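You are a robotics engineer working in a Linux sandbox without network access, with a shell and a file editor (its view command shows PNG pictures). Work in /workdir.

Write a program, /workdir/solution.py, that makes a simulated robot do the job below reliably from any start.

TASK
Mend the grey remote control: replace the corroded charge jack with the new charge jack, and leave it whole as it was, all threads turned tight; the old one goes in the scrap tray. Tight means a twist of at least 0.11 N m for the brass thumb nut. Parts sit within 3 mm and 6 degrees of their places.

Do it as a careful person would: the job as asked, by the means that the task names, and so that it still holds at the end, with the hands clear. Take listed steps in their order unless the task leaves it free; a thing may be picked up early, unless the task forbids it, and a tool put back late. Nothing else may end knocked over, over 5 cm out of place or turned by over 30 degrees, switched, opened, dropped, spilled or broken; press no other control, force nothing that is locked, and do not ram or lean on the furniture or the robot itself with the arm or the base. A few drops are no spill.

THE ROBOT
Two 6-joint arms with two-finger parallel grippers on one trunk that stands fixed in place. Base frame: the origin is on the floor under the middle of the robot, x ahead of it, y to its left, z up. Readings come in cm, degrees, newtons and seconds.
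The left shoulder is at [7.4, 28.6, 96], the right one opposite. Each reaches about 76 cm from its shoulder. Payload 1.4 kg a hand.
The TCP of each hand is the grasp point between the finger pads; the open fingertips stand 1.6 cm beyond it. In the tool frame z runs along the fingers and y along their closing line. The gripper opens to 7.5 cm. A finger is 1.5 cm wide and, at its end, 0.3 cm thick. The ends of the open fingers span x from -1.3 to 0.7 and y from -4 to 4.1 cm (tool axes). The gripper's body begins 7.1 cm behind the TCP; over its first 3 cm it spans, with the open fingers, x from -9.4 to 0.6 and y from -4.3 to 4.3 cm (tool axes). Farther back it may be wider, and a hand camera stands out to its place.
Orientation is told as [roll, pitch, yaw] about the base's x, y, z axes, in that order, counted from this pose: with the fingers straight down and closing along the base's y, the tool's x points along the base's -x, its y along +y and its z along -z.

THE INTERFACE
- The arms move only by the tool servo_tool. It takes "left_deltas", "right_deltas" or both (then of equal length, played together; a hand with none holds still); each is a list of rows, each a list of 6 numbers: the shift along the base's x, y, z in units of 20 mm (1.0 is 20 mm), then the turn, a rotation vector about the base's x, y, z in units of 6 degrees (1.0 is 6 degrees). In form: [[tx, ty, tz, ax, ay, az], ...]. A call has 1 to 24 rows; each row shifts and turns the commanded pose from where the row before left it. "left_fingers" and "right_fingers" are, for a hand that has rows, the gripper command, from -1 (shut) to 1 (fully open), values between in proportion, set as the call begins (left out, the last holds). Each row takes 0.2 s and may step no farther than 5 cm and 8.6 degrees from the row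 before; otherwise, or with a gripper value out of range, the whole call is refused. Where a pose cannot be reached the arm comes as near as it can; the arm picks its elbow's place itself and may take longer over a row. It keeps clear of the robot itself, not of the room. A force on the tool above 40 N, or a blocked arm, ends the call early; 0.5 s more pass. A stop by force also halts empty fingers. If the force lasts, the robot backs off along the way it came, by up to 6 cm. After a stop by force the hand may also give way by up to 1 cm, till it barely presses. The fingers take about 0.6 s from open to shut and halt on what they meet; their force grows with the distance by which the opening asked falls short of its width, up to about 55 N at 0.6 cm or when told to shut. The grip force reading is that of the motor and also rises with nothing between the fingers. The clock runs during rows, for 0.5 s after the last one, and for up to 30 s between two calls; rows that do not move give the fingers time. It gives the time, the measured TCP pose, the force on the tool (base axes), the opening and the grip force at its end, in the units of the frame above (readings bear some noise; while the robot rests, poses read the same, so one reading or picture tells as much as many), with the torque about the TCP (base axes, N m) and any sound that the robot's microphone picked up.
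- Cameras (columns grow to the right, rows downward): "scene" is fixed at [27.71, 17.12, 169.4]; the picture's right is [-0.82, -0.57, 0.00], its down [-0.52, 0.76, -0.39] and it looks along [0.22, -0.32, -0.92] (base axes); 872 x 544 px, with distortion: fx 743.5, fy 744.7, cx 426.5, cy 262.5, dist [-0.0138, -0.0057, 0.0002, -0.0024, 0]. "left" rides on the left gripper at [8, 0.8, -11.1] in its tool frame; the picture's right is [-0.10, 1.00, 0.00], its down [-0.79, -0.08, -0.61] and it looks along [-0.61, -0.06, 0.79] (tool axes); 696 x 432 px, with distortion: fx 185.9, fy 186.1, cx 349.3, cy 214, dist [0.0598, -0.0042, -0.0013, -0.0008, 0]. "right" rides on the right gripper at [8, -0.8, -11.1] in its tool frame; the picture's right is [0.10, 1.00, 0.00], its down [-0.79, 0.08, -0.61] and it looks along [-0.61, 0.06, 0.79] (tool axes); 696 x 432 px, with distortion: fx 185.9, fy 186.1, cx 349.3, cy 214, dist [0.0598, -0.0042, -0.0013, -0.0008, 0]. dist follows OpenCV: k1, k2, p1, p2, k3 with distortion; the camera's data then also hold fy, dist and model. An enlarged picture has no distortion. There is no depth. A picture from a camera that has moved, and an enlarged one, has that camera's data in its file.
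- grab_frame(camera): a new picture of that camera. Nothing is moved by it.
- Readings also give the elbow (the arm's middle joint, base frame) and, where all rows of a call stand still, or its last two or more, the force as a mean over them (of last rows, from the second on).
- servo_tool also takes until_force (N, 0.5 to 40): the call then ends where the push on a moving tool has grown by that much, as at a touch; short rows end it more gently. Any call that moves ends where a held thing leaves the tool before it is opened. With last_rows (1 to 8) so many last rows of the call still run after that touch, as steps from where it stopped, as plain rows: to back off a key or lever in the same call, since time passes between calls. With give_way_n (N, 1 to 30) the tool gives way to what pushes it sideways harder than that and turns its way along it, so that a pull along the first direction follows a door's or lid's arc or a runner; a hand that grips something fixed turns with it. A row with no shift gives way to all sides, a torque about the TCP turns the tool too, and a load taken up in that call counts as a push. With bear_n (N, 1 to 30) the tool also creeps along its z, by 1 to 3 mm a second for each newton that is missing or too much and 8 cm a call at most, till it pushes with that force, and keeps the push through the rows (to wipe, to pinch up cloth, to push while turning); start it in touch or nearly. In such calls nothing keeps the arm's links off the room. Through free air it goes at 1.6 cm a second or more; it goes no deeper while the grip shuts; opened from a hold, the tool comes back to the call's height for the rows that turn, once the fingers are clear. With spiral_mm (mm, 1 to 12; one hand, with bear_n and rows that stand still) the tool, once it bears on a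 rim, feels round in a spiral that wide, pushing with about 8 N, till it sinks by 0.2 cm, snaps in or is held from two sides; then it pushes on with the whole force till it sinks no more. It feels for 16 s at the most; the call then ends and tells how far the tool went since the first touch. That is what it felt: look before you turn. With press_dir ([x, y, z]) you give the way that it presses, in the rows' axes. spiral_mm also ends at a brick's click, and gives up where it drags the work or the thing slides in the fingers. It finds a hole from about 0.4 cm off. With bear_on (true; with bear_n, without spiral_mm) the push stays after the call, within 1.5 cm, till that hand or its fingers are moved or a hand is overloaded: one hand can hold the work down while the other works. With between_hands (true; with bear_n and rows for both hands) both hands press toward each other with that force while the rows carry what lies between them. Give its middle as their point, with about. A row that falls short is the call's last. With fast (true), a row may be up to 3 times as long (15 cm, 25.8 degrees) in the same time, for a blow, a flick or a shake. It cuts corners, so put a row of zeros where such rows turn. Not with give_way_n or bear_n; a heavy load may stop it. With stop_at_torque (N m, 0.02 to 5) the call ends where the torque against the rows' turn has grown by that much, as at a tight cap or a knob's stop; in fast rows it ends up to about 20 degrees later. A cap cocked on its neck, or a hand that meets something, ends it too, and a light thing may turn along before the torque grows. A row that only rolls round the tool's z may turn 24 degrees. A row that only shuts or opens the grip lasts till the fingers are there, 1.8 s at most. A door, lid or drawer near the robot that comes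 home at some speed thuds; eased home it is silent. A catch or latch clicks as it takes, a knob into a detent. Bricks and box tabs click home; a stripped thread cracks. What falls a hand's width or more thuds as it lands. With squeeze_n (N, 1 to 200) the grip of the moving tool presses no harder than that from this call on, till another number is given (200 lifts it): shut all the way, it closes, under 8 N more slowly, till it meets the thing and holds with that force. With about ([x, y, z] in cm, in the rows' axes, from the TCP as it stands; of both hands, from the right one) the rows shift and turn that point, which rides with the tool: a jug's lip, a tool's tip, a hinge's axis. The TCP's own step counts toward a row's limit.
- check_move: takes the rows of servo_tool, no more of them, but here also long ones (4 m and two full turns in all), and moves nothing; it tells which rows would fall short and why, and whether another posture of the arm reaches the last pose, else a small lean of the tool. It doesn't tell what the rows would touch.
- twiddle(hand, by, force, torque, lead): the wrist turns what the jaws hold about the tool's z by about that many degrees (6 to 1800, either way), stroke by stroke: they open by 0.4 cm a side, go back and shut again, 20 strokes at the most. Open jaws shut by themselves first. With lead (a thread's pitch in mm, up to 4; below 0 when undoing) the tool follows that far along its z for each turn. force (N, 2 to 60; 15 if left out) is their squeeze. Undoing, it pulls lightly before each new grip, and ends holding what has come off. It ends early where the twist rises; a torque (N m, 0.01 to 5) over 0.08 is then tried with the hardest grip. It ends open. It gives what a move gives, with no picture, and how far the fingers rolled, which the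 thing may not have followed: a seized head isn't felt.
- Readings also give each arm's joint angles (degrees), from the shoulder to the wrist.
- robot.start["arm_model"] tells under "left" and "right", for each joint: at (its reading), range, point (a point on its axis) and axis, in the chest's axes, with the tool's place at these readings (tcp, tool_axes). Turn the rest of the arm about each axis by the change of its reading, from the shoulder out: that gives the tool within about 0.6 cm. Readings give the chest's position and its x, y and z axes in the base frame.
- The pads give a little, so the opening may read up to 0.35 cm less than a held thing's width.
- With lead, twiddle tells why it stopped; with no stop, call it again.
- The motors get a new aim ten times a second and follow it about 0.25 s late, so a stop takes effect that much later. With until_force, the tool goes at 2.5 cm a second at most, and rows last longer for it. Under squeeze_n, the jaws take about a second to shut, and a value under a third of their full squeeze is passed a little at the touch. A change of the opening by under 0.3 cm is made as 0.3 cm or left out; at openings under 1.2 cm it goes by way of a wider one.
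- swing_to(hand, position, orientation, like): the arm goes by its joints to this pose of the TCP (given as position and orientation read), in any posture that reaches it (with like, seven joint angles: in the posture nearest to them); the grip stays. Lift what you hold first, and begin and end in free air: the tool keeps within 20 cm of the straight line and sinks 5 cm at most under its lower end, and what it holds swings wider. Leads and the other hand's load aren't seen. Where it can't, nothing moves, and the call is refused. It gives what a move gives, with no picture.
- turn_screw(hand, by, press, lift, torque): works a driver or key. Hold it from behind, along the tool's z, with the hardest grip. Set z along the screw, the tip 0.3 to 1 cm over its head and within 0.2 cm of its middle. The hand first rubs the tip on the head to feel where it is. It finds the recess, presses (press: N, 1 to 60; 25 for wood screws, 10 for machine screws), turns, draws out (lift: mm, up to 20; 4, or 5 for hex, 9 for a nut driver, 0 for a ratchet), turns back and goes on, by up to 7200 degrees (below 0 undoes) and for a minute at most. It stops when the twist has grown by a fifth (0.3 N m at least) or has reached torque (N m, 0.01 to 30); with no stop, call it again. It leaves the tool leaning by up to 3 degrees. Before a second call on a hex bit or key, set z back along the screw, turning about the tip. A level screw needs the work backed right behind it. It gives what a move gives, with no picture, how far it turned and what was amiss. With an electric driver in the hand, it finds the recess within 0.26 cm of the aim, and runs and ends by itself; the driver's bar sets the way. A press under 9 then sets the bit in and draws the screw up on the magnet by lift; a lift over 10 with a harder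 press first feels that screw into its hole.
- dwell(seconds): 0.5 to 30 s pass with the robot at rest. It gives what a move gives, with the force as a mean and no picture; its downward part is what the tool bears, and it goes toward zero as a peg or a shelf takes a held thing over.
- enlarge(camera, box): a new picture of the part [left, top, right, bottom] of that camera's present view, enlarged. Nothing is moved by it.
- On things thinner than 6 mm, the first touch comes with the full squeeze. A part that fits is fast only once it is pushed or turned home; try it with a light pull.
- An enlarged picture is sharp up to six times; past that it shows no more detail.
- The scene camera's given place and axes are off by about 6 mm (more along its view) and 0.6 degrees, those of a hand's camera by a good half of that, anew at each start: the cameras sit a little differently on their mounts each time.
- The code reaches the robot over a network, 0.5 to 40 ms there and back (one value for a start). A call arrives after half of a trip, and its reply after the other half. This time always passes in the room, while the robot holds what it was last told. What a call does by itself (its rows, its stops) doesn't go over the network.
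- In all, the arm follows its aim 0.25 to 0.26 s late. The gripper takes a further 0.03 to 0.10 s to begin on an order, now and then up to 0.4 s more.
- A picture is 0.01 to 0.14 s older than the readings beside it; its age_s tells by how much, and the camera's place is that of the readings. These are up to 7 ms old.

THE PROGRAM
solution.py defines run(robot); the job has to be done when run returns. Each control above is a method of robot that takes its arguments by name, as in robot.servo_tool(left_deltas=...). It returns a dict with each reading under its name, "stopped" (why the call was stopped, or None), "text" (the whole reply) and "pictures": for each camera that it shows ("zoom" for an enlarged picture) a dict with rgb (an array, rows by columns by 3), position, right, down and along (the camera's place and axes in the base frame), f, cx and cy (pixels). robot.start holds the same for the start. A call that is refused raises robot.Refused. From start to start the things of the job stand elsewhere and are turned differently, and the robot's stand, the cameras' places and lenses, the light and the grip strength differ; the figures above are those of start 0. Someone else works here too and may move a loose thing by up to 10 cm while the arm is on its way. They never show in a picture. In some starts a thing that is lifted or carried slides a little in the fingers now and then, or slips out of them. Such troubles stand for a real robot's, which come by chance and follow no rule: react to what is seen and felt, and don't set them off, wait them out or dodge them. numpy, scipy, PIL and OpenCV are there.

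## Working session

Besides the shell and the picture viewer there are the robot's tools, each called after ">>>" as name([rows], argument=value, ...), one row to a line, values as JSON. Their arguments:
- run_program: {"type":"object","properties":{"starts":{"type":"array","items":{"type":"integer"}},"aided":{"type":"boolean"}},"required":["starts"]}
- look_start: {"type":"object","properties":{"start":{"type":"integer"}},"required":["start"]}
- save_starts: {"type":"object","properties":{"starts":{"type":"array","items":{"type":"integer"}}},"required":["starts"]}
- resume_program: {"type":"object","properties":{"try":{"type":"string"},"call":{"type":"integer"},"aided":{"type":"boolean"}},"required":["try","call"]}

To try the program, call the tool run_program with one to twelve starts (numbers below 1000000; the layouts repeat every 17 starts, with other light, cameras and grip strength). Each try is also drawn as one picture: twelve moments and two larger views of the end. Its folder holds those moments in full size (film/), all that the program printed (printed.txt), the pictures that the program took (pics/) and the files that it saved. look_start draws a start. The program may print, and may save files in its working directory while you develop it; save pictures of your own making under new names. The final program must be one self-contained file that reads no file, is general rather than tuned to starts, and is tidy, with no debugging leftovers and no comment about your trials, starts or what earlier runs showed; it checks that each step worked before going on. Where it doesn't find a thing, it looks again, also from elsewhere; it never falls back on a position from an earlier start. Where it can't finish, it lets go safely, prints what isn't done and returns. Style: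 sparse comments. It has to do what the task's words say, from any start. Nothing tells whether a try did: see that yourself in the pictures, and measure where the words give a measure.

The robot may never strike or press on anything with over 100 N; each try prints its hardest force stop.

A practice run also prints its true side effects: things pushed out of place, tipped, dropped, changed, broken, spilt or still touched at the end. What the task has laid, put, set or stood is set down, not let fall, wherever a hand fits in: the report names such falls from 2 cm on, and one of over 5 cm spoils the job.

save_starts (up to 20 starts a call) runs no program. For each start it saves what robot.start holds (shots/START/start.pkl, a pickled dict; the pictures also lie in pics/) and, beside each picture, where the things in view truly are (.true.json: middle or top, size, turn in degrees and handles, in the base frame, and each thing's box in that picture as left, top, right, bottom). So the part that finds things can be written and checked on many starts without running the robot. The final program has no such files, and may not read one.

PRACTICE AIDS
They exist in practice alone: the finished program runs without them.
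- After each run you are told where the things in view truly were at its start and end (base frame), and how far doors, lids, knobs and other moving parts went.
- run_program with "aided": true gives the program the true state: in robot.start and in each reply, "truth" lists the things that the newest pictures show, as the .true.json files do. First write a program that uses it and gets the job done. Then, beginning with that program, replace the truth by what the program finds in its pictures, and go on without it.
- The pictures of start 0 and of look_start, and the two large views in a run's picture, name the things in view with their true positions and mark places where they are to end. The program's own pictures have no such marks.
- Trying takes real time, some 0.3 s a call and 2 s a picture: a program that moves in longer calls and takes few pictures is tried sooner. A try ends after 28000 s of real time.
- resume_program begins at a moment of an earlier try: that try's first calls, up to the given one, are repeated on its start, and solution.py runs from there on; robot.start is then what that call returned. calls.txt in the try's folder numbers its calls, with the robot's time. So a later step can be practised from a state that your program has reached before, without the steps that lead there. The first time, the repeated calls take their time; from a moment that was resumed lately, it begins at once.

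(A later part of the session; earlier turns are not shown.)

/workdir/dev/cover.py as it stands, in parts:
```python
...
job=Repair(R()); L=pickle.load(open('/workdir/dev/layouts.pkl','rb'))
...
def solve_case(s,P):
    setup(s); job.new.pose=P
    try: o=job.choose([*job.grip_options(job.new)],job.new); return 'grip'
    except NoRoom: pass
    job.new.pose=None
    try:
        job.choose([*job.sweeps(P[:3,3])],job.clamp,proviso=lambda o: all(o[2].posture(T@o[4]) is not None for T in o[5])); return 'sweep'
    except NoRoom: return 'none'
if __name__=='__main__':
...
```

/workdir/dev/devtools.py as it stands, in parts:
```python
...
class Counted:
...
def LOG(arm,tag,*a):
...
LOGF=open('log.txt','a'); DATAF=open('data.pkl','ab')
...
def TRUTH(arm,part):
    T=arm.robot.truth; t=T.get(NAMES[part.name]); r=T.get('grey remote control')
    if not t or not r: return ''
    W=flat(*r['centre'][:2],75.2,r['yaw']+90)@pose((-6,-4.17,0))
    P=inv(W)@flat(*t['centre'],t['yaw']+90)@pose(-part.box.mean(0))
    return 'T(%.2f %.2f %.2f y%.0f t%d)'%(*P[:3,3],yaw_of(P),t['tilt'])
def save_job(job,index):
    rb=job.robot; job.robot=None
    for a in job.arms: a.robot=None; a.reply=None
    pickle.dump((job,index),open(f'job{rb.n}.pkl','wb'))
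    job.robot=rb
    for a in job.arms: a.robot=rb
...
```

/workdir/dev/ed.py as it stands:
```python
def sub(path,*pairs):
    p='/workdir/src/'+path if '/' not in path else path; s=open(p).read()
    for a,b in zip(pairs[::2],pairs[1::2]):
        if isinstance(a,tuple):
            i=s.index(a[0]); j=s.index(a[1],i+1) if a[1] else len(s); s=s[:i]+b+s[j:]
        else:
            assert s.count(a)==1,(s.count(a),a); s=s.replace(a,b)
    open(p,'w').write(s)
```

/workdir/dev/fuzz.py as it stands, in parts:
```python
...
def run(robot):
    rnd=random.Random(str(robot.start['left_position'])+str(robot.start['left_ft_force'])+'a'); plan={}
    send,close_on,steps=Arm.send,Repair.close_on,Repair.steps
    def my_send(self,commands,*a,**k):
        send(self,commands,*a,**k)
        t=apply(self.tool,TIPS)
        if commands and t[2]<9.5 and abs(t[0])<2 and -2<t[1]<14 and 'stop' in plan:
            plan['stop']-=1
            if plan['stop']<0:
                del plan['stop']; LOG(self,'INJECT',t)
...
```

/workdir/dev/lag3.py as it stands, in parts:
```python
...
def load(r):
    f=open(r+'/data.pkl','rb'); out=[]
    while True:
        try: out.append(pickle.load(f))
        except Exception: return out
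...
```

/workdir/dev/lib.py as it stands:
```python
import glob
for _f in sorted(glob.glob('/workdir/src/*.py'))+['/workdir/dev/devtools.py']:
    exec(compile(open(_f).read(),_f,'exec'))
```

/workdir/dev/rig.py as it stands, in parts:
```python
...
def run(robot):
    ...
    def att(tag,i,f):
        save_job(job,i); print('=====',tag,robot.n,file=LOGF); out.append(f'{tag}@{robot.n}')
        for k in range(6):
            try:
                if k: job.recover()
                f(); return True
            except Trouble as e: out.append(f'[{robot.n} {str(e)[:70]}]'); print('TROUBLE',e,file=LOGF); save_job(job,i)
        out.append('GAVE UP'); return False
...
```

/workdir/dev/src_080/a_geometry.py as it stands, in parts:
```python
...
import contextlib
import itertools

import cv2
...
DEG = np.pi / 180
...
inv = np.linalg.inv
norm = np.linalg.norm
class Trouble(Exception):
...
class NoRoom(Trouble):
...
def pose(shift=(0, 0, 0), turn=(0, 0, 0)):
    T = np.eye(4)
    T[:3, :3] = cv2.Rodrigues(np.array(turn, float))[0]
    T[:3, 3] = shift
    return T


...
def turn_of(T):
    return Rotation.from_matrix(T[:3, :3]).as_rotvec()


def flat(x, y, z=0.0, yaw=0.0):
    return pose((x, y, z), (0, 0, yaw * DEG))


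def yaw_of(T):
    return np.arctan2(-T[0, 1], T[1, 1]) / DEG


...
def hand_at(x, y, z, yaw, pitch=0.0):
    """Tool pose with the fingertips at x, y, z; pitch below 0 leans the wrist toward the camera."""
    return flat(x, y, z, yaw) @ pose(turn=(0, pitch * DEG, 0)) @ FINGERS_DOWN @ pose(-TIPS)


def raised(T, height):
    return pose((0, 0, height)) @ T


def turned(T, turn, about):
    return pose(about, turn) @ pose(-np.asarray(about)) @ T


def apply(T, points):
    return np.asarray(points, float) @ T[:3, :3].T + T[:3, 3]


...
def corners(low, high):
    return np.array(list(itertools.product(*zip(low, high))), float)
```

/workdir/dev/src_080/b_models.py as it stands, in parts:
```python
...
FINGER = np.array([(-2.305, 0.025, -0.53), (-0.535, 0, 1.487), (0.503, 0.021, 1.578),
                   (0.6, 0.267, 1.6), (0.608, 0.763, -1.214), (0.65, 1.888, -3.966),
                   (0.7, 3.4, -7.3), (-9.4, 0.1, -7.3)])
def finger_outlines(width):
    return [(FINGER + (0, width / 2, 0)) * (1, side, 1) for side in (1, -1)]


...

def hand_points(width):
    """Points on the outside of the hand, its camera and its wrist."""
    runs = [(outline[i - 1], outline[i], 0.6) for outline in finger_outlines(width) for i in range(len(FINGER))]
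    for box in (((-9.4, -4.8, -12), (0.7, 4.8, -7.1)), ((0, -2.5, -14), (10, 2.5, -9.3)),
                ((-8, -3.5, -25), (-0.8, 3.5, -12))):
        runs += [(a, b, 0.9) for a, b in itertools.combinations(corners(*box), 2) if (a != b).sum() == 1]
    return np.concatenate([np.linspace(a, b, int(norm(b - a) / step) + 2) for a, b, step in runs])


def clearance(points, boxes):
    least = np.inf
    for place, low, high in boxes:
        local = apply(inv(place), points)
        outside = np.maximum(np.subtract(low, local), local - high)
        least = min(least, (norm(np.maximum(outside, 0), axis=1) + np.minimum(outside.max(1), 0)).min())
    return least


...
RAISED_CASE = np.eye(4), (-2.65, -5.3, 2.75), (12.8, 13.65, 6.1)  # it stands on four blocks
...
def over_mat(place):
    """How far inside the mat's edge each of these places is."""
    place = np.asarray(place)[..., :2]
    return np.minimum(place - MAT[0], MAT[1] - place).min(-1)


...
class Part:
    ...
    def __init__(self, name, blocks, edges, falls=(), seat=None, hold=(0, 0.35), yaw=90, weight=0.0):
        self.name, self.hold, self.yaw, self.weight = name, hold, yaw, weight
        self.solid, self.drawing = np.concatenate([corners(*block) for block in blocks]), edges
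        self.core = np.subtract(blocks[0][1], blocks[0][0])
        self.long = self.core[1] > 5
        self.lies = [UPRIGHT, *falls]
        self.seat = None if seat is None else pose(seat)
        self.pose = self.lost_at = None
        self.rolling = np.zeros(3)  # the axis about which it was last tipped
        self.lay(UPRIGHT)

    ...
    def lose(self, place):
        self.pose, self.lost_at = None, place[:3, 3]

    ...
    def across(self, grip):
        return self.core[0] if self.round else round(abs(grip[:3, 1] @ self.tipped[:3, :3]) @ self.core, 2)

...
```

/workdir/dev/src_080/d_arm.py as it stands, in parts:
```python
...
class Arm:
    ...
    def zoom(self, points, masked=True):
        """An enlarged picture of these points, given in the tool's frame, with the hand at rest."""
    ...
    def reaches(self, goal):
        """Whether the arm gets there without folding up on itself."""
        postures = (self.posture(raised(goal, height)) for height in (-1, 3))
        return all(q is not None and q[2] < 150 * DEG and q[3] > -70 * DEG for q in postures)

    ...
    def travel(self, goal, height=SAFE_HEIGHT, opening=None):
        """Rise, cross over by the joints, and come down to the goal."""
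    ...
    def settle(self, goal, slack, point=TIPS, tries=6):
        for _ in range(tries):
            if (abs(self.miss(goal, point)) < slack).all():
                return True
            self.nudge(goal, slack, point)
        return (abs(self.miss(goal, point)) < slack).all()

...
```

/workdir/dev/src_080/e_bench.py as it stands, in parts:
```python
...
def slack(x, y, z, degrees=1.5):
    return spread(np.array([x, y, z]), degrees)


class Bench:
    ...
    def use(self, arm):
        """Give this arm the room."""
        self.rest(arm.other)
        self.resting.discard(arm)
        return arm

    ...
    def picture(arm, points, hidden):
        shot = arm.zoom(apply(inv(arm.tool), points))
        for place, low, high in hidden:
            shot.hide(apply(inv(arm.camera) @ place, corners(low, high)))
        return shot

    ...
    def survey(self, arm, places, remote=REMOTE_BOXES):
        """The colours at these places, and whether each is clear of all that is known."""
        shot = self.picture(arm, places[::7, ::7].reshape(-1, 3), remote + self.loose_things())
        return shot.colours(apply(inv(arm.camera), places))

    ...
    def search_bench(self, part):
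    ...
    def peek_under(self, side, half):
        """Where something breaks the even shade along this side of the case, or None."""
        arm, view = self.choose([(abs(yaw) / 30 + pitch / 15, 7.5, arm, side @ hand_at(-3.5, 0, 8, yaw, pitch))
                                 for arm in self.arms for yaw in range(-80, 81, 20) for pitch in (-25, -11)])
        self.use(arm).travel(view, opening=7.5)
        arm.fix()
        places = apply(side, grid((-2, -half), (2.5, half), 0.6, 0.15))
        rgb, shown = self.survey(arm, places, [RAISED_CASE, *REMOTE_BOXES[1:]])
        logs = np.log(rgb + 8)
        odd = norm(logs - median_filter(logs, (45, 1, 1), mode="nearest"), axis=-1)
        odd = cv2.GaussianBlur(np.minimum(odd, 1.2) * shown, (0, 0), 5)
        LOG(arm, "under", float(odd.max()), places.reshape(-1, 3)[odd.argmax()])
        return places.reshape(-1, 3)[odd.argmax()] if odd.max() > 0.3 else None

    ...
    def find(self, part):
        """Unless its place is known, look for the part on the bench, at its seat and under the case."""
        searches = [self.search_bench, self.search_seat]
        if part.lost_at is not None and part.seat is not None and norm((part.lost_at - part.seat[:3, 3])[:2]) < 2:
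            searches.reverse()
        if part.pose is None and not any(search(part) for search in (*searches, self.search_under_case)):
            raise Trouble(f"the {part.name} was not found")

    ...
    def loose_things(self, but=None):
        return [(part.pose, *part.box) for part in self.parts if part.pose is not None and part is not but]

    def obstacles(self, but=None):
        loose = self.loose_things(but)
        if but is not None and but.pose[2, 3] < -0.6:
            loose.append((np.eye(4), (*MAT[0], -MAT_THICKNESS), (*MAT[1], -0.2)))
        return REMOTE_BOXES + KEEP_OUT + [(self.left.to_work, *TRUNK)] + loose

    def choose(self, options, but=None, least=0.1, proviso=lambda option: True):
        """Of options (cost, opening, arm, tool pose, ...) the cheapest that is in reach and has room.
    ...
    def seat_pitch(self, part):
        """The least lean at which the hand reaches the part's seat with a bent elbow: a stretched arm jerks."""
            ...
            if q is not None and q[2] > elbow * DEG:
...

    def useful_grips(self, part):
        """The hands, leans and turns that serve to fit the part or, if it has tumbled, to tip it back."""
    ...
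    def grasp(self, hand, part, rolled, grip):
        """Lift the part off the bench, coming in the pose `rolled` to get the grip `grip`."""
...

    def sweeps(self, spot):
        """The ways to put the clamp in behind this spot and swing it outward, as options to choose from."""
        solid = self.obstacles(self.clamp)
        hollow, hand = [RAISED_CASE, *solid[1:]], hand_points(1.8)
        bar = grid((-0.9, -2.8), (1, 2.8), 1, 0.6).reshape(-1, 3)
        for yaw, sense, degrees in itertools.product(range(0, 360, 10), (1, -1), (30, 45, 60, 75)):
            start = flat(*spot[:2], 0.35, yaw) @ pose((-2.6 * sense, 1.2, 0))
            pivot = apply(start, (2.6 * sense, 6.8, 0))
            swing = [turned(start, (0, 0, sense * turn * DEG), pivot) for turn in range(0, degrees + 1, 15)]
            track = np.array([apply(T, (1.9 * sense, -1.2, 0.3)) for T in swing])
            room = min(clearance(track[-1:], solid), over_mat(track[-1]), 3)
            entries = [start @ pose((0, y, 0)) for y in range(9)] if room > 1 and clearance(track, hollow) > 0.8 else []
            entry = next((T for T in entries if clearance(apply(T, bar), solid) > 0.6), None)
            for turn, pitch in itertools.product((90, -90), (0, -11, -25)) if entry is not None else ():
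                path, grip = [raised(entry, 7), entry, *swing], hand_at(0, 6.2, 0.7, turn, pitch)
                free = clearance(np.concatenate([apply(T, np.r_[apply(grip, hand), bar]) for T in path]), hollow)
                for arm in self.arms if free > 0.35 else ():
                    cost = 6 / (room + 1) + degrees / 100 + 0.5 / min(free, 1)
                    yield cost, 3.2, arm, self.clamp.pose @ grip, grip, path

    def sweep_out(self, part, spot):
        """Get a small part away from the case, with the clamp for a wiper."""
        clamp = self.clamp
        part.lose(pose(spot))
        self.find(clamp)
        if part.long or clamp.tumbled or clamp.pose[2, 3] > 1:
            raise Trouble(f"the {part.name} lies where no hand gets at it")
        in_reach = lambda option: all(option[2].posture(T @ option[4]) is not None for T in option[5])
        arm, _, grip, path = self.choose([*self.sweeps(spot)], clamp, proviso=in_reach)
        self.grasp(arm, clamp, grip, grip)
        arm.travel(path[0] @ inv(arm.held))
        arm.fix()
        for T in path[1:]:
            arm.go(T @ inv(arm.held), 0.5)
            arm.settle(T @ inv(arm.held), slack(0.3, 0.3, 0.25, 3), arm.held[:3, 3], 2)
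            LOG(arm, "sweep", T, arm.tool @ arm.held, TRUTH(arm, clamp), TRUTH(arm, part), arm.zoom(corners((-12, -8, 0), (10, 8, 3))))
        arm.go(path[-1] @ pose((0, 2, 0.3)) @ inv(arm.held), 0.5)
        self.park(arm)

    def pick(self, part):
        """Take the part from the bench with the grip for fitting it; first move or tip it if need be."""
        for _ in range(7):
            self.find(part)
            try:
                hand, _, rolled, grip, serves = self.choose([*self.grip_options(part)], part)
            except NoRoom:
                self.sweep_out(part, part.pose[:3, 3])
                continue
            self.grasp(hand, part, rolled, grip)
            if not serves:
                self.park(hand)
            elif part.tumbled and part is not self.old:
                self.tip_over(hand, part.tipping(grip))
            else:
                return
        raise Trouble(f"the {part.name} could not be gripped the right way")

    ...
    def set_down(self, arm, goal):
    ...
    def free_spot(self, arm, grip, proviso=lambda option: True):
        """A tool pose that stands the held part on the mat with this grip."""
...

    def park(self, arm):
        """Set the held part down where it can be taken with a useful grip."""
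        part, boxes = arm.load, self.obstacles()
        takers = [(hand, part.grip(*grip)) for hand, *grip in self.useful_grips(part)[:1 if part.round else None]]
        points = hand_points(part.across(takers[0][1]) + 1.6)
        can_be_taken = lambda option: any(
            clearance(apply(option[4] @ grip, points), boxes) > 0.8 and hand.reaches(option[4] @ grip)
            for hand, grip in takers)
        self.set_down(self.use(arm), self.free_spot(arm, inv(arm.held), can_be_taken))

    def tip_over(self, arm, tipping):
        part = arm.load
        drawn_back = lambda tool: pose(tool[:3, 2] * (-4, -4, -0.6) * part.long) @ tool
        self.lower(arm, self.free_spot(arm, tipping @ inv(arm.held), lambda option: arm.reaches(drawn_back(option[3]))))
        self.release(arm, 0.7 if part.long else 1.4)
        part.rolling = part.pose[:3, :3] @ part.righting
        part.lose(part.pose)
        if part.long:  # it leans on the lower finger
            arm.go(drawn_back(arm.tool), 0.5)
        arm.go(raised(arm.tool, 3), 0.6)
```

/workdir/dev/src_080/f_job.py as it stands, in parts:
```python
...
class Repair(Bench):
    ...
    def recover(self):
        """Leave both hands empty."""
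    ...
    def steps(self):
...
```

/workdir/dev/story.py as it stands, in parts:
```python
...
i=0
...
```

```bash
cd /workdir && python - <<'E'
import sys; sys.path.insert(0,'dev')
from ed import *
sub('e_bench.py',('    def sweeps(self, spot):','    def pick(self, part):'),'''    def sweeps(self, spot):
        """The ways to slide the clamp in behind this spot and draw it outward: cost and poses."""
        case, *others = self.obstacles(self.clamp)
        room = lambda point: min(clearance([(*point[:2], 3)], [case]), clearance([point], others) + 0.5,
                                 over_mat(point), 3)
        bar = self.clamp.wire[self.clamp.wire[:, 1] < 2]
        for yaw, sense, overlap in itertools.product(range(0, 360, 10), (1, -1), (0.7, 1.6)):
            start, behind = flat(*spot[:2], 0.35, yaw), pose((-2.5 * sense, 2.8 - overlap, 0))
            entry = [start @ behind]
            while clearance(apply(entry[0], bar), [case]) < 0.5:
                entry.insert(0, entry[0] @ pose((0, 1.5, 0)))
            if len(entry) > 7 or clearance(np.concatenate([apply(T, bar) for T in entry]), others) < 0.25:
                continue
            for slant, bend in itertools.product((0, 20, 35), (-3, 3, 9)):
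                step = flat(1.5 * sense * np.cos(slant * DEG), 1.5 * np.sin(slant * DEG), 0, 1.5 * sense * bend)
                T, path, best = start, entry, room(spot) + 0.3
                for _ in range(6):
                    T = T @ step
                    path, pushed = [*path, T @ behind], apply(T, (-0.6 * sense, 0, 0.3))
                    if clearance([pushed], others) < 0.7 or clearance(apply(path[-1], bar), others) < 0.25:
                        break
                    if room(pushed) > best + 0.3:
                        best = room(pushed)
                        yield (slant / 35) ** 2 - overlap - best, path

    def plan_sweep(self, spot):
        """The hand, its grip on the clamp's tongue and the clamp's poses for the best sweep."""
        clamp, hand, options = self.clamp, hand_points(1.8), []
        boxes, sweeps = [RAISED_CASE, *self.obstacles(clamp)[1:]], [*self.sweeps(spot)]
        for arm, turn, pitch in itertools.product(self.arms, (90, -90), (-5, -22, -38)):
            grip = hand_at(0, 6.2, 0.7, turn, pitch)
            detour = not self.can_take(arm, clamp, clamp.pose, grip)
            for tilt, roll in itertools.product((0, 12), (0, 20, -20)):
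                leant = turned(pose((0, 0, abs(roll) / 80)), np.radians((tilt, roll, 0)), (0, -2.8, 0))
                options += [(cost + detour + (tilt + abs(roll)) / 40, arm, grip, leant, path) for cost, path in sweeps]
        for _, arm, grip, leant, path in sorted(options, key=lambda option: option[0]):
            path, points = [T @ leant for T in path], np.r_[apply(grip, hand), clamp.wire]
            if all(clearance(apply(T, points), boxes) > 0.25 for T in path) and all(
                    arm.reaches(T @ grip) for T in path):
                return arm, grip, path
        raise NoRoom("it lies where no hand gets at it")

    def sweep_out(self, part, spot):
        """Get a small part away from the case, with the clamp for a wiper."""
        clamp = self.clamp
        part.lose(pose(spot))
        self.find(clamp)
        if part.long or clamp.tumbled or clamp.pose[2, 3] > 1:
            raise Trouble(f"the {part.name} lies where no hand gets at it")
        arm, grip, path = self.plan_sweep(spot)
        if not self.can_take(arm, clamp, clamp.pose, grip):
            self.pick(clamp)
            self.park(self.right, [(arm, grip)])
        self.grasp(arm, clamp, grip, grip)
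        arm.travel(raised(path[0], 7) @ inv(arm.held))
        for T in raised(path[0], 3), *path:
            arm.fix()
            arm.go(T @ inv(arm.held), 0.5)
            arm.settle(T @ inv(arm.held), slack(0.25, 0.25, 0.25, 3), apply(arm.held, (0, -2, 0)), 2)
            LOG(arm, "sweep", T, arm.tool @ arm.held, arm.zoom(corners((-12, -8, 0), (10, 8, 3))), TRUTH(arm, clamp), TRUTH(arm, part))
        arm.go(path[-1] @ pose((0, 2, 0.3)) @ inv(arm.held), 0.5)
        self.park(arm)

''',
('    def park(self, arm):','    def tip_over'),'''    def can_take(self, hand, part, place, grip):
        points = apply(place @ grip, hand_points(part.across(grip) + 1.6))
        return clearance(points, self.obstacles(part)) > 0.8 and hand.reaches(place @ grip)

    def park(self, arm, takers=None):
        """Set the held part down where one of these hands gets its grip, or else a useful one."""
        part = arm.load
        useful = [(hand, part.grip(*grip)) for hand, *grip in self.useful_grips(part)[:1 if part.round else None]]
        proviso = lambda option: any(self.can_take(hand, part, option[4], grip) for hand, grip in takers or useful)
        self.set_down(self.use(arm), self.free_spot(arm, inv(arm.held), proviso))

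''',
'if but is not None and but.pose[2, 3] < -0.6:','if but and but.pose is not None and but.pose[2, 3] < -0.6:')
sub('b_models.py',('def hand_points(width):','def clearance'),'''def wire(runs, step):
    return np.concatenate([np.linspace(a, b, int(norm(b - a) / step) + 2) for a, b in runs])


def box_edges(boxes):
    return [(a, b) for box in boxes for a, b in itertools.combinations(corners(*box), 2) if (a != b).sum() == 1]


@functools.cache
def hand_points(width):
    """Points on the outside of the hand, its camera and its wrist."""
    fingers = [(outline[i - 1], outline[i]) for outline in finger_outlines(width) for i in range(len(FINGER))]
    boxes = ((-9.4, -4.8, -12), (0.7, 4.8, -7.1)), ((0, -2.5, -14), (10, 2.5, -9.3)), ((-8, -3.5, -25), (-0.8, 3.5, -12))
    return np.r_[wire(fingers, 0.6), wire(box_edges(boxes), 0.9)]


''','''        self.core = np.subtract(blocks[0][1], blocks[0][0])
''','''        self.core, self.wire = np.subtract(blocks[0][1], blocks[0][0]), wire(box_edges(blocks), 0.7)
''')
sub('a_geometry.py','import itertools\n','import functools\nimport itertools\n')
sub('/workdir/dev/cover.py',("    try:\n        job.choose([*job.sweeps",None),'''    try:
        arm,grip,path=job.plan_sweep(P[:3,3]); c=job.clamp
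    except NoRoom: return 'none'
    best=[x for x in job.sweeps(P[:3,3]) if len(x[1])==len(path) and norm(apply(x[1][-1],(0,-2.8,0))[:2]-apply(path[-1],(0,-2.8,0))[:2])<.12 and norm(apply(x[1][0],(0,-2.8,0))[:2]-apply(path[0],(0,-2.8,0))[:2])<.12]
    INFO.append((s,*P[:2,3].round(1).tolist(),arm.name[0],round(yaw_of(path[0]@grip)),round(yaw_of(grip)),round(float(min(b[0] for b in best)),1)))
    if job.can_take(arm,c,c.pose,grip): return 'sweep'
    c.pose=None; job.right.load=c; job.right.width=1.8
    try: job.free_spot(job.right,c.grip(job.seat_pitch(c)),lambda o: job.can_take(arm,c,o[4],grip)); return 'over'
    except NoRoom: return 'noover'
    finally: job.right.load=None
INFO=[]
if __name__=='__main__':
    hard=[r[:3] for r in pickle.load(open('/workdir/dev/cover.pkl','rb')) if r[3]!='grip' and r[2]<float(sys.argv[1])][int(sys.argv[2])::int(sys.argv[3])]
    res=[(s,P,d,solve_case(s,P)) for s,P,d in hard]
    for lo,hi in ((-9,-.7),(-.7,1),(1,2.5),(2.5,4),(4,9)):
        r=[x[3] for x in res if lo<=x[2]<hi]; print(lo,hi,{k:r.count(k) for k in set(r)})
    print([(s,*P[:2,3].round(1).tolist(),r[2]) for s,P,d,r in res if r[:2]=='no' and d<2.5])
    if len(sys.argv)>4: print(INFO)
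''')
E
cd /tmp; (time timeout 560 python /workdir/dev/cover.py 4 0 6 v) 2>&1 | tail -12
```

```text
-9 -0.7 {'sweep': 4, 'none': 3, 'over': 1}
-0.7 1 {'noover': 2, 'sweep': 12, 'over': 2}
1 2.5 {'noover': 1, 'sweep': 11, 'none': 1, 'over': 3}
2.5 4 {'sweep': 2, 'over': 2}
4 9 {}
[(3, 1.3, 12.1, 'o'), (3, 4.0, 13.0, 'o'), (10, 11.6, 6.4, 'n'), (10, 14.3, 8.1, 'n'), (10, 15.6, 13.5, 'n'), (12, 3.2, 12.9, 'o'), (14, 1.0, 14.7, 'n')]
[(0, 2.7, 12.6, 'r', 88, 90, -2.7), (1, 2.5, 12.6, 'l', -120, -90, -3.4), (2, -3.0, 9.0, 'r', 30, -90, -4.3), (2, -2.6, 0.9, 'r', 10, -90, -4.6), (2, -0.7, 2.1, 'r', 160, 90, -4.3), (2, 0.8, 2.8, 'r', 150, 90, -3.2), (2, -2.3, 7.1, 'r', 160, 90, -4.5), (3, 1.3, 12.1, 'l', 70, 90, -2.7), (3, 4.0, 13.0, 'l', 50, 90, -4.5), (3, -3.9, 8.7, 'r', 30, -90, -4.6), (3, 2.3, 13.4, 'l', -120, -90, -4.3), (4, 1.5, 14.4, 'r', 88, 90, -3.6), (5, 1.2, 10.8, 'r', 0, -90, -0.3), (5, 2.4, 14.3, 'l', 40, 90, -4.2), (5, 2.6, 12.2, 'l', -92, -90, -2.1), (6, 15.3, 13.1, 'l', -112, -90, -2.7), (6, 7.9, 11.9, 'r', 110, 90, -2.7), (6, 4.1, 12.1, 'l', -90, -90, -4.3), (7, 8.0, 12.2, 'r', -60, -90, -3.0), (8, 5.3, 11.7, 'l', -80, -90, -3.8), (8, 5.9, 13.9, 'r', -40, -90, -4.2), (8, 5.1, 13.9, 'r', 100, 90, -4.1), (9, -2.9, 6.4, 'l', -30, -90, -4.6), (9, -2.6, 2.2, 'l', -50, -90, -4.6), (9, -1.2, 5.8, 'l', 40, -90, -4.6), (9, -2.5, 4.3, 'l', -40, -90, -4.6), (10, 3.8, 10.1, 'l', -100, -90, -3.5), (10, 9.2, 7.6, 'l', -80, -90, 0.5), (11, 7.4, 12.5, 'r', -70, -90, -3.1), (11, 0.6, 11.5, 'r', 0, -90, 0.6), (11, 10.3, 9.7, 'l', -70, -90, 0.0), (12, 3.6, 13.9, 'r', 88, 90, -4.3), (12, 3.2, 12.9, 'l', 60, 90, -4.3), (13, 5.1, 13.3, 'r', 90, 90, -4.1), (15, -1.5, 3.2, 'r', 150, 90, -4.4), (15, -3.5, 6.8, 'r', 40, -90, -4.6), (15, -2.9, 2.0, 'r', 130, 90, -4.6), (15, -2.8, 2.9, 'r',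 130, 90, -4.6), (15, -1.6, 4.6, 'r', 150, 90, -4.6), (16, -3.6, 9.4, 'r', 50, -90, -4.6)]

real	7m33.828s
user	7m13.816s
sys	0m0.326s
```

```bash
cd /workdir && python - <<'E'
import sys; sys.path.insert(0,'dev')
from ed import *
sub('e_bench.py',
'draw it outward: cost and poses."""','draw it outward: cost, poses and end."""',
'- overlap - best, path\n','- overlap - best, path, pushed\n',
('    def plan_sweep','    def sweep_out'),'''    def plan_sweep(self, spot):
        """The best sweep that a hand can make with the clamp held by its tongue."""
        clamp, options = self.clamp, []
        boxes, sweeps = [RAISED_CASE, *self.obstacles(clamp)[1:]], [*self.sweeps(spot)]
        for arm, turn, pitch in itertools.product(self.arms, (90, -90), (-5, -22, -38)):
            grip = hand_at(0, 6.2, 0.7, turn, pitch)
            at_once, passed_over = (self.can_take(arm, clamp, place, grip) for place in (clamp.pose, flat(-7, 2)))
            for tilt, roll in itertools.product((0, 12), (0, 20, -20)) if at_once or passed_over else ():
                leant = turned(pose((0, 0, abs(roll) / 80)), np.radians((tilt, roll, 0)), (0, -2.8, 0))
                options += [(cost + (tilt + abs(roll)) / 40 - at_once, arm, grip, leant, *way) for cost, *way in sweeps]
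        for _, arm, grip, leant, path, end in sorted(options, key=lambda option: option[0]):
            path, points = [T @ leant for T in path], np.r_[apply(grip, hand_points(1.8)), clamp.wire]
            if all(clearance(apply(T, points), boxes) > 0.25 for T in path[::-1]) and all(
                    arm.reaches(T @ grip) for T in path):
                LOG(arm, "plan", spot, end, _, leant, grip @ FINGERS_DOWN, path[0])
                return arm, grip, path, end
        raise NoRoom("no hand gets at it there")

''',
'''        arm, grip, path = self.plan_sweep(spot)
''','''        arm, grip, path, end = self.plan_sweep(spot)
''',
'''        arm.go(path[-1] @ pose((0, 2, 0.3)) @ inv(arm.held), 0.5)
        self.park(arm)
''','''        part.pose = flat(*end[:2])
        self.park(arm)
        part.lose(part.pose)
''',
'''            entry = [start @ behind]
            while clearance(apply(entry[0], bar), [case]) < 0.5:
                entry.insert(0, entry[0] @ pose((0, 1.5, 0)))
            if len''','''            entry = drawn_out(start @ behind)[::-1]
            if len''',
'''        bar = self.clamp.wire[self.clamp.wire[:, 1] < 2]
''','''        bar = self.clamp.wire[self.clamp.wire[:, 1] < 2]
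        drawn_out = lambda T: [T] + (drawn_out(T @ pose((0, 1.5, 0))) if clearance(apply(T, bar), [case]) < 0.5 else [])
''',
'- overlap - best, path, pushed\n','- overlap - best, path + drawn_out(path[-1] @ back), pushed\n',
'''            start, behind = flat(*spot[:2], 0.35, yaw), pose((-2.5 * sense, 2.8 - overlap, 0))
''','''            start, behind = flat(*spot[:2], 0.35, yaw), pose((-2.5 * sense, 2.8 - overlap, 0))
            back = pose((-0.3 * sense, 0.3, 0))
''',
'''        rgb, shown = self.survey(arm, places, [RAISED_CASE, *REMOTE_BOXES[1:]])
''','''        rgb, shown = self.survey(arm, places, [RAISED_CASE, *REMOTE_BOXES[1:]])
        LOG(arm, "peek", self.picture(arm, places[::7, ::7].reshape(-1, 3), [RAISED_CASE, *REMOTE_BOXES[1:]] + self.loose_things()), side, TRUTH(arm, self.new))
''')
E
cat > dev/rig2.py <<'E'
import sys; sys.path.insert(0,'/workdir/dev')
from lib import *
import traceback,re
AID=True; TRIALS=2
def run(robot):
    robot=Counted(robot); job=Repair(robot); out=[]; rng=np.random.default_rng(int(abs(robot.start['left_position'][0]*100+robot.start['left_ft_force'][1]*1000)))
    def att(tag,i,f,n=4):
        save_job(job,i); print('=====',tag,robot.n,file=LOGF)
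        if not isinstance(tag,int): out.append(f'{tag}@{robot.n}')
        for k in range(n):
            try:
                if k: job.recover()
                f(); return True
            except Trouble as e: out.append(f'[{robot.n} {str(e)[:60]}]'); print('TROUBLE',e,file=LOGF); save_job(job,i)
        job.recover(); out.append('GAVE UP'); return False
    jack,L=job.new,job.left
    truth=lambda: np.array(re.findall(r'-?\d+\.\d+',TRUTH(L,jack)),float)
    def hide():
        job.pick(jack)
        for _ in range(25):
            side,half=OPEN_SIDES[int(rng.random()>.3)]; y=np.clip(rng.uniform(-half,half),1.2-half,half-1.2); d=rng.uniform(-.5,3)
            start=side@pose((-2.9,y,0))
            def push(spot):
                c=side@pose((-2.9,y,0)) if jack.lost_at is None or L.load else pose((*spot[:2],0))@pose(turn=turn_of(side)); n=d-apply(inv(side),c[:3,3])[0]
                P=[c@pose((x-3.75,0,.35))@flat(0,0,0,90) for x in np.linspace(-1.3,n,5)]
                yield 0,P+[P[1]],apply(side,(d,y,0))
            job.sweeps=push
            try:
                job.plan_sweep(start[:3,3])
                goal=job.choose([(rng.random(),2.8,L,start@flat(0,0,0,a)@inv(L.held)) for a in range(0,360,20)],None,.3)[1]
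                break
            except NoRoom: continue
            finally: del job.sweeps
        else: job.park(L); return
        job.set_down(job.use(L),goal); job.sweeps=push
        try: job.sweep_out(jack,jack.pose[:3,3])
        finally: del job.sweeps
    if AID:
        peek=job.peek_under
        def find(part):
            if part is jack and part.pose is None and part.lost_at is not None:
                if clearance([part.lost_at+(0,0,1)],REMOTE_BOXES)>1.2 and Repair.search_bench(job,part): return
                s=min(OPEN_SIDES,key=lambda s:apply(inv(s[0]),part.lost_at)[0]); Repair.peek_under(job,*s)
                out.append(TRUTH(L,jack)); t=truth()+rng.normal(0,.15,3)
                if clearance([t*(1,1,0)+(0,0,1)],REMOTE_BOXES)>1 and Repair.search_bench(job,part): return
                job.n=getattr(job,'n',0)+1
                if job.n>3: raise Trouble('too many')
                job.sweep_out(part,t); out.append('->'+TRUTH(L,jack)); return find(part)
            F(job,part)
        F=Bench.find; Bench.find=lambda self,part: find(part)
    S=job.steps()
    try:
        for i in range(5): assert att(i,i,S[i][1])
        for k in range(TRIALS):
            job.n=0
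            if not att('hide',5,hide,3) or not att('get',5,lambda:job.find(jack),2): break
        else:
            att('pick',5,lambda:(job.pick(jack),job.park(L)),3)
        for s in OPEN_SIDES:
            with contextlib.suppress(Trouble): job.peek_under(*s)
    except Exception: out.append(traceback.format_exc()[-700:])
    print(*out)
E
cp dev/rig2.py solution.py
```

```text
(no output)
```

>>> run_program(starts=[606,620], aided=true)

```text
start 606: the program ran to its end; ended at 560 s after 339 calls; force stops 0; side effects: none; picture: runs/082_start606/film.png
truly, at the start (base frame, cm): yellow battery pack middle [41.9, -7.1, 81.5], turned -90.0 degrees; red pack clamp middle [41.9, -13.3, 82.4], turned -90.0 degrees; new charge jack middle [50.3, 1.2, 75.9], turned 93.0 degrees; brass thumb nut middle [41.9, -15.4, 83.2], turned -90.0 degrees; scrap tray top [52.0, 8.3, 75.6], turned -90.0 degrees; grey remote control middle [47.9, -11.2, 79.4], turned -90.0 degrees; repair board middle [47.5, -13.2, 76.2], turned -90.0 degrees; scrap tray middle [52.0, 8.3, 76.1], turned -90.0 degrees
truly, at the end (base frame, cm): yellow battery pack middle [34.9, 9.0, 76.6], turned -89.0 degrees; red pack clamp middle [37.8, -32.3, 76.1], turned -90.0 degrees; new charge jack middle [36.6, 0.2, 75.9], turned 54.0 degrees; brass thumb nut middle [47.8, -33.3, 75.9], turned 48.0 degrees; corroded charge jack middle [51.8, 7.8, 76.3], turned -90.0 degrees; scrap tray top [52.0, 8.3, 75.6], turned -90.0 degrees; grey remote control middle [47.8, -11.0, 79.4], turned -90.0 degrees; repair board middle [47.5, -13.2, 76.2], turned -90.0 degrees; repair leaflet middle [74.4, -14.3, 87.3], turned -88.0 degrees; scrap tray middle [52.0, 8.3, 76.1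], turned -90.0 degrees; brown carton right bottom flap middle [55.3, 44.5, 74.4], turned to -0.0 degrees (shut 90.0, open 0.0); brown carton back bottom flap middle [54.9, 47.5, 75.1], turned to 0.0 degrees (shut 90.0, open 0.0); orange t-shirt middle [65.7, -57.6, 77.7], its own corners (two of the hem, then the upper outer ends) [[67.7, -63.1, 74.3], [64.0, -57.7, 74.1], [67.5, -48.4, 74.1], [70.7, -55.5, 74.1]], the middle of its top edge [67.4, -53.7, 79.3], 17% lying open; brown carton right wall middle [63.0, 44.5, 74.4], turned to 2.0 degrees (shut 90.0, open 0.0); brown carton back wall middle [63.0, 47.5, 75.1], turned to 178.0 degrees (shut 90.0, open 0.0); brown carton front bottom flap middle [54.9, 61.5, 74.2], turned to 0.0 degrees (shut 90.0, open 0.0)
truly, parts that move: brown carton right bottom flap turns from 90 (shut) to 0 (open) degrees: -0 at the start, -0 to -0 on the way, -0 at the end; brown carton back bottom flap turns from 90 (shut) to 0 (open) degrees: 0 at the start, 0 to 0 on the way, 0 at the end; brown carton right wall turns from 90 (shut) to 0 (open) degrees: 2 at the start, 2 to 2 on the way, 2 at the end; brown carton back wall turns from 90 (shut) to 0 (open) degrees: 178 at the start, 178 to 178 on the way, 178 at the end; brown carton front bottom flap turns from 90 (shut) to 0 (open) degrees: 0 at the start, 0 to 0 on the way, 0 at the end; brown carton right top flap turns from 90 (shut) to 0 (open) degrees: -0 at the start, -0 to -0 on the way, -0 at the end
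hide@256 [285 the left arm stopped: stopped in row 18 (left hand): the hel] [301 the new jack has moved] [314 the new jack has moved] GAVE UP

start 620: the program ran to its end; ended at 1027 s after 600 calls; force stops 0; side effects: none; picture: runs/082_start620/film.png
truly, at the start (base frame, cm): yellow battery pack middle [46.9, -7.1, 81.5], turned -90.0 degrees; red pack clamp middle [46.9, -13.3, 82.4], turned -90.0 degrees; new charge jack middle [50.5, 2.2, 75.9], turned 49.0 degrees; brass thumb nut middle [46.9, -15.4, 83.2], turned -90.0 degrees; scrap tray top [57.0, 8.3, 75.6], turned -90.0 degrees; grey remote control middle [52.9, -11.2, 79.4], turned -90.0 degrees; repair board middle [52.5, -13.2, 76.2], turned -90.0 degrees; scrap tray middle [57.0, 8.3, 76.1], turned -90.0 degrees
truly, at the end (base frame, cm): yellow battery pack middle [40.5, 8.6, 76.6], turned -90.0 degrees; red pack clamp middle [44.7, -31.9, 76.1], turned -90.0 degrees; new charge jack middle [47.6, -3.6, 75.9], turned 3.0 degrees; brass thumb nut middle [52.8, -33.2, 75.9], turned -96.0 degrees; corroded charge jack middle [56.8, 8.4, 76.3], turned -71.0 degrees; scrap tray top [57.0, 8.3, 75.6], turned -90.0 degrees; grey remote control middle [52.9, -11.1, 79.4], turned -90.0 degrees; repair board middle [52.5, -13.2, 76.2], turned -90.0 degrees; repair leaflet middle [82.9, -14.9, 87.3], turned -81.0 degrees; scrap tray middle [57.0, 8.3, 76.1], turned -90.0 degrees; brown carton back bottom flap middle [59.9, 47.5, 75.1], turned to 0.0 degrees (shut 90.0, open 0.0); brown carton right bottom flap middle [60.3, 44.5, 74.4], turned to -0.0 degrees (shut 90.0, open 0.0); orange t-shirt middle [70.7, -57.6, 77.7], its own corners (two of the hem, then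 the upper outer ends) [[72.7, -63.1, 74.3], [69.0, -57.7, 74.1], [72.5, -48.4, 74.1], [75.7, -55.5, 74.1]], the middle of its top edge [72.4, -53.7, 79.3], 17% lying open; brown carton right wall middle [68.0, 44.5, 74.4], turned to 2.0 degrees (shut 90.0, open 0.0); brown carton front bottom flap middle [59.9, 61.5, 74.2], turned to 0.0 degrees (shut 90.0, open 0.0); brown carton back wall middle [68.0, 47.5, 75.1], turned to 178.0 degrees (shut 90.0, open 0.0)
truly, parts that move: brown carton right bottom flap turns from 90 (shut) to 0 (open) degrees: -0 at the start, -0 to -0 on the way, -0 at the end; brown carton back bottom flap turns from 90 (shut) to 0 (open) degrees: 0 at the start, 0 to 0 on the way, 0 at the end; brown carton right wall turns from 90 (shut) to 0 (open) degrees: 2 at the start, 2 to 2 on the way, 2 at the end; brown carton front bottom flap turns from 90 (shut) to 0 (open) degrees: 0 at the start, 0 to 0 on the way, 0 at the end; brown carton back wall turns from 90 (shut) to 0 (open) degrees: 178 at the start, 178 to 178 on the way, 178 at the end; brown carton left bottom flap turns from 90 (shut) to 0 (open) degrees: 0 at the start, 0 to 0 on the way, 0 at the end; brown carton right top flap turns from 90 (shut) to 0 (open) degrees: -0 at the start, -0 to -0 on the way, -0 at the end
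hide@257 get@367 T(2.80 11.07 0.00 y91 t0) ->T(0.70 10.77 0.00 y111 t0) T(0.70 10.77 0.00 y111 t0) ->T(0.70 11.27 0.00 y96 t0) T(0.70 11.27 0.00 y96 t0) ->T(0.70 11.67 0.00 y93 t0) T(0.70 11.67 0.00 y93 t0) [567 too many] T(0.70 11.67 0.00 y93 t0) [575 too many] GAVE UP
```

```bash
cd /workdir && python dev/story.py 082_start606 280 316 | cut -c1-150; sed -n '/===== get/,$p' runs/082_start620/log.txt | grep -E " plan | sweep | under " | sed -E 's/\[([^]]*)\] \[[^]]*\] T/[\1] T/; s/ 0\.00//g' | cut -c1-190; python dev/show.py 082_start620 "tag=='peek'" 3 0.55
```

```text
280 l load [0.1 0.0 -0.1 -0.2 0.4 0.2] 0.8 55 [8.8 16.4 1.8 0.0 -0.5 -179.6] T(8.7 16.4 1.8 y180 t1)
280 l choose 1.9 1.5 [-0.3 21.5 2.4 -0.3 -26.6 60.2]
283 l STOP stopped in row 18 (left hand): the held thing left the tool; the commanded pose is now the measured one [0.7 1.6 0.8] 0.0 pop
TROUBLE the left arm stopped: stopped in row 18 (left hand): the held thing left the tool; the commanded pose is now the measured one
293 l R -1.8 19.2 0.0 y149 0.82 1.00 (0, -90) T(-1.8 19.3 -0.1 y149 t180) [-4, 12, 14, -4, 10]
293 l choose 3.0 1.7 [-1.9 19.0 2.1 0.4 -11.1 59.0]
297 l s -1.9 19.1 0.0 y148 0.75 1.00 (0, -90) T(-1.8 19.3 -0.1 y149 t180) 
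299 l s -2.0 19.0 0.0 y151 0.61 1.00 (0, -90) T(-1.8 19.3 -0.1 y149 t180) 
301 l s -2.1 18.9 0.0 y151 0.46 1.00 (0, -90) T(-1.8 19.3 -0.1 y149 t180) 
TROUBLE the new jack has moved
309 l R -1.8 19.2 0.0 y149 0.82 1.00 (0, -90) T(-1.8 19.3 -0.1 y149 t180) [-4, 10, 14, -10, 4]
309 l choose 3.0 1.1 [-1.6 19.4 2.1 -0.4 -10.8 -120.6]
314 l s -1.8 19.2 0.0 y139 0.00 1.00 (0, -90) T(-5.2 15.4 -0.1 y144 t180) 
TROUBLE the new jack has moved
316 l choose -1.7 3.8 [-6.8 4.2 9.4 0.0 -25.0 0.0]
376 l under 0.34 [3.25 11.90 0.60]
376 r plan [2.85 10.88 -0.20] [0.65 12.24 0.65] 0.31 [-0.09 0.23 -20.00] [-0.00 6.06 2.29 -5.00 90.00] [3.98 18.39 0.58 -20.00 10.00]
397 r sweep [3.98 18.39 3.58 -20.00 10.00] T(3.96 17.60 2.72 y10 t21) T(2.80 11.07 y91 t0)
399 r sweep [3.98 18.39 0.58 -20.00 10.00] T(4.00 17.61 0.33 y11 t20) T(2.80 11.07 y91 t0)
402 r sweep [4.24 16.92 0.58 -20.00 10.00] T(4.26 16.00 0.42 y10 t19) T(2.80 11.07 y91 t0)
404 r sweep [4.50 15.44 0.58 -20.00 10.00] T(4.46 14.80 0.33 y10 t20) T(2.80 11.07 y91 t0)
407 r sweep [4.76 13.96 0.58 -20.00 10.00] T(4.64 13.42 0.33 y12 t19) T(2.80 10.97 y92 t0)
411 r sweep [5.02 12.49 0.58 -20.00 10.00] T(4.80 12.31 0.22 y11 t20) T(2.80 10.97 y92 t0)
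413 r sweep [3.53 13.28 0.58 -20.00 14.50] T(3.64 12.54 0.33 y15 t20) T(2.00 10.87 y104 t0)
417 r sweep [1.98 13.96 0.58 -20.00 19.00] T(2.18 13.08 0.33 y19 t20) T(0.90 10.57 y109 t0)
421 r sweep [2.16 14.35 0.58 -20.00 19.00] T(2.18 13.08 0.33 y19 t19) T(0.90 10.57 y109 t0)
425 r sweep [1.68 15.76 0.58 -20.00 19.00] T(1.88 14.08 0.33 y19 t20) T(0.90 10.57 y109 t0)
429 r sweep [1.19 17.18 0.58 -20.00 19.00] T(1.28 15.38 0.33 y19 t19) T(0.80 10.67 y111 t0)
448 l under 0.25 [0.85 11.30 0.60]
448 r plan [0.65 10.81 -0.02] [0.60 11.72 0.65] 0.23 [0.00] [-0.00 6.34 2.29 -5.00 -90.00] [-5.95 8.31 0.35 90.00]
469 r sweep [-5.95 8.31 3.35 90.00] T(-6.20 7.97 3.22 y90 t1) T(0.70 10.77 y111 t0)
471 r sweep [-5.95 8.31 0.35 90.00] T(-6.20 7.97 0.33 y90 t1) T(0.70 10.77 y111 t0)
473 r sweep [-4.45 8.31 0.35 90.00] T(-4.70 7.67 0.33 y90 t2) T(0.70 10.77 y111 t0)
475 r sweep [-2.95 8.31 0.35 90.00] T(-3.30 7.77 0.33 y90 t2) T(0.70 10.77 y111 t0)
477 r sweep [-1.45 8.31 0.35 90.00] T(-1.70 7.77 0.42 y90 t2) T(0.70 10.77 y111 t0)
480 r sweep [-1.64 9.99 0.35 85.50] T(-1.51 9.59 0.22 y85 t1) T(0.70 11.27 y96 t0)
482 r sweep [-1.97 9.71 0.35 85.50] T(-2.11 9.19 0.22 y85 t1) T(0.70 11.27 y96 t0)
484 r sweep [-3.46 9.83 0.35 85.50] T(-3.61 9.19 0.22 y85 t2) T(0.70 11.27 y96 t0)
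486 r sweep [-4.96 9.95 0.35 85.50] T(-5.11 9.39 0.12 y85 t2) T(0.70 11.27 y96 t0)
488 r sweep [-6.45 10.06 0.35 85.50] T(-6.61 9.29 0.12 y85 t1) T(0.70 11.27 y96 t0)
506 l under 0.25 [9.40 14.60 0.60]
506 r plan [0.98 11.42 -0.06] [0.76 12.29 0.65] -0.02 [0.00] [-0.00 6.34 2.29 -5.00 -90.00] [-7.43 10.36 0.35 80.00]
527 r sweep [-7.43 10.36 3.35 80.00] T(-7.63 9.91 3.02 y80 t1) T(0.70 11.27 y96 t0)
529 r sweep [-7.43 10.36 0.35 80.00] T(-7.63 9.91 0.12 y80 t1) T(0.70 11.27 y96 t0)
531 r sweep [-5.95 10.10 0.35 80.00] T(-6.13 9.61 0.22 y80 t1) T(0.70 11.27 y96 t0)
533 r sweep [-4.47 9.84 0.35 80.00] T(-4.63 9.31 0.12 y80 t1) T(0.70 11.27 y96 t0)
535 r sweep [-3.00 9.58 0.35 80.00] T(-3.23 9.11 0.22 y80 t1) T(0.70 11.27 y96 t0)
537 r sweep [-1.52 9.32 0.35 80.00] T(-1.73 8.91 0.22 y80 t1) T(0.70 11.27 y96 t0)
539 r sweep [-1.22 10.27 0.35 93.50] T(-1.20 9.88 0.22 y93 t1) T(0.70 11.67 y93 t0)
541 r sweep [-1.50 9.95 0.35 93.50] T(-1.71 9.62 0.02 y94 t1) T(0.70 11.67 y93 t0)
543 r sweep [-3.00 9.86 0.35 93.50] T(-3.00 9.28 0.02 y93 t1) T(0.70 11.67 y93 t0)
545 r sweep [-4.50 9.77 0.35 93.50] T(-4.50 9.18 0.02 y93 t1) T(0.70 11.67 y93 t0)
547 r sweep [-5.99 9.68 0.35 93.50] T(-6.00 9.08 0.02 y93 t1) T(0.70 11.67 y93 t0)
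549 r sweep [-7.49 9.58 0.35 93.50] T(-7.50 8.98 0.02 y93 t1) T(0.70 11.67 y93 t0)
567 l under 0.35 [1.30 11.30 0.60]
575 l under 0.23 [1.60 11.30 0.60]
585 l under 0.18 [-0.30 10.10 0.60]
591 l under 0.26 [1.15 11.30 0.60]
600 r under 0.79 [6.80 -7.30 0.60]
8 [376, 448, 506, 567, 575, 585, 591, 600]
```

View /tmp/k.png

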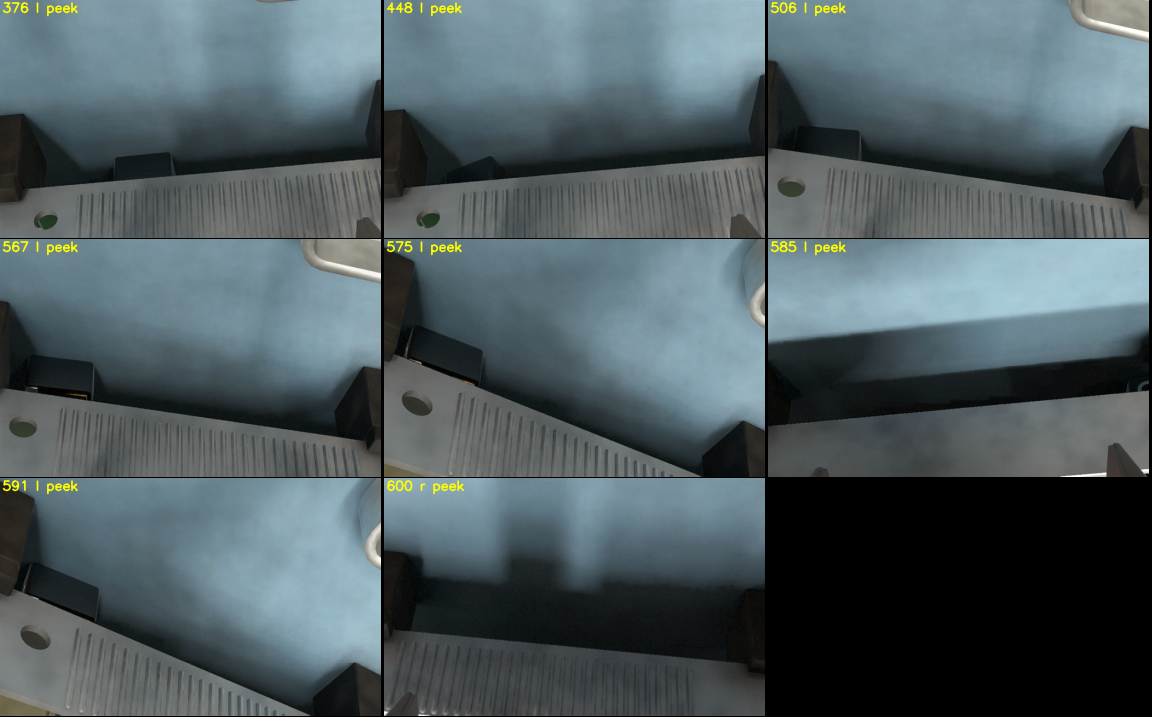

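```bash
cd /workdir && awk '$1>=455 && $1<=473' runs/082_start620/log.txt | grep -v -E "nudge|anchor" | cut -c1-170
```

```text
455 r sight pack clamp [-3.93 -19.06 -0.10 0.16 -0.11 0.98] 1.00 1.00 T(-3.96 -18.83 0.02 y1 t0) (0, 0) 151.00
456 r go [-0.05 -0.15 0.06 -0.19 0.09 0.22] 
457 r sight pack clamp [-3.96 -19.00 -0.13 -0.03 -0.09 1.07] 0.99 1.00 T(-3.96 -18.83 0.02 y1 t0) (0, 0) 147.00
458 r go [0.13 0.01 0.11 -0.10 -0.20 -0.28] 
459 r sight pack clamp [-3.95 -19.02 -0.13 -0.11 -0.12 1.07] 0.95 1.00 T(-3.96 -18.83 0.02 y1 t0) (0, 0) 137.00
462 r grip 1.72 33.70 
463 r go [0.24 -0.02 0.05 0.00 -0.30 0.02] 
464 r load [-0.12 0.01 0.22 -0.00 -0.65 -0.36] 0.99 104 [-4.19 -19.23 1.17 -0.76 0.10 1.25] T(-4.26 -18.83 1.42 y1 t1)
467 r travel [0.06 0.03 0.09 0.11 -0.31 0.04] 
468 r go [0.06 -0.01 0.06 0.02 -0.00 0.12] 
469 r sweep [-5.95 8.31 3.35 0.00 0.00 90.00] [-6.01 8.31 3.29 0.00 0.02 89.88] T(-6.20 7.97 3.22 y90 t1) T(0.70 10.77 0.00 y111 t0)
470 r go [0.07 0.02 0.03 -0.10 -0.01 -0.38] 
471 r sweep [-5.95 8.31 0.35 0.00 0.00 90.00] [-6.02 8.35 0.32 0.01 -0.10 90.38] T(-6.20 7.97 0.33 y90 t1) T(0.70 10.77 0.00 y111 t0)
472 r go [0.15 0.16 -0.00 0.14 -0.24 -0.16] 
473 r sweep [-4.45 8.31 0.35 0.00 0.00 90.00] [-4.61 8.16 0.33 0.24 0.14 90.16] T(-4.70 7.67 0.33 y90 t2) T(0.70 10.77 0.00 y111 t0)
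```

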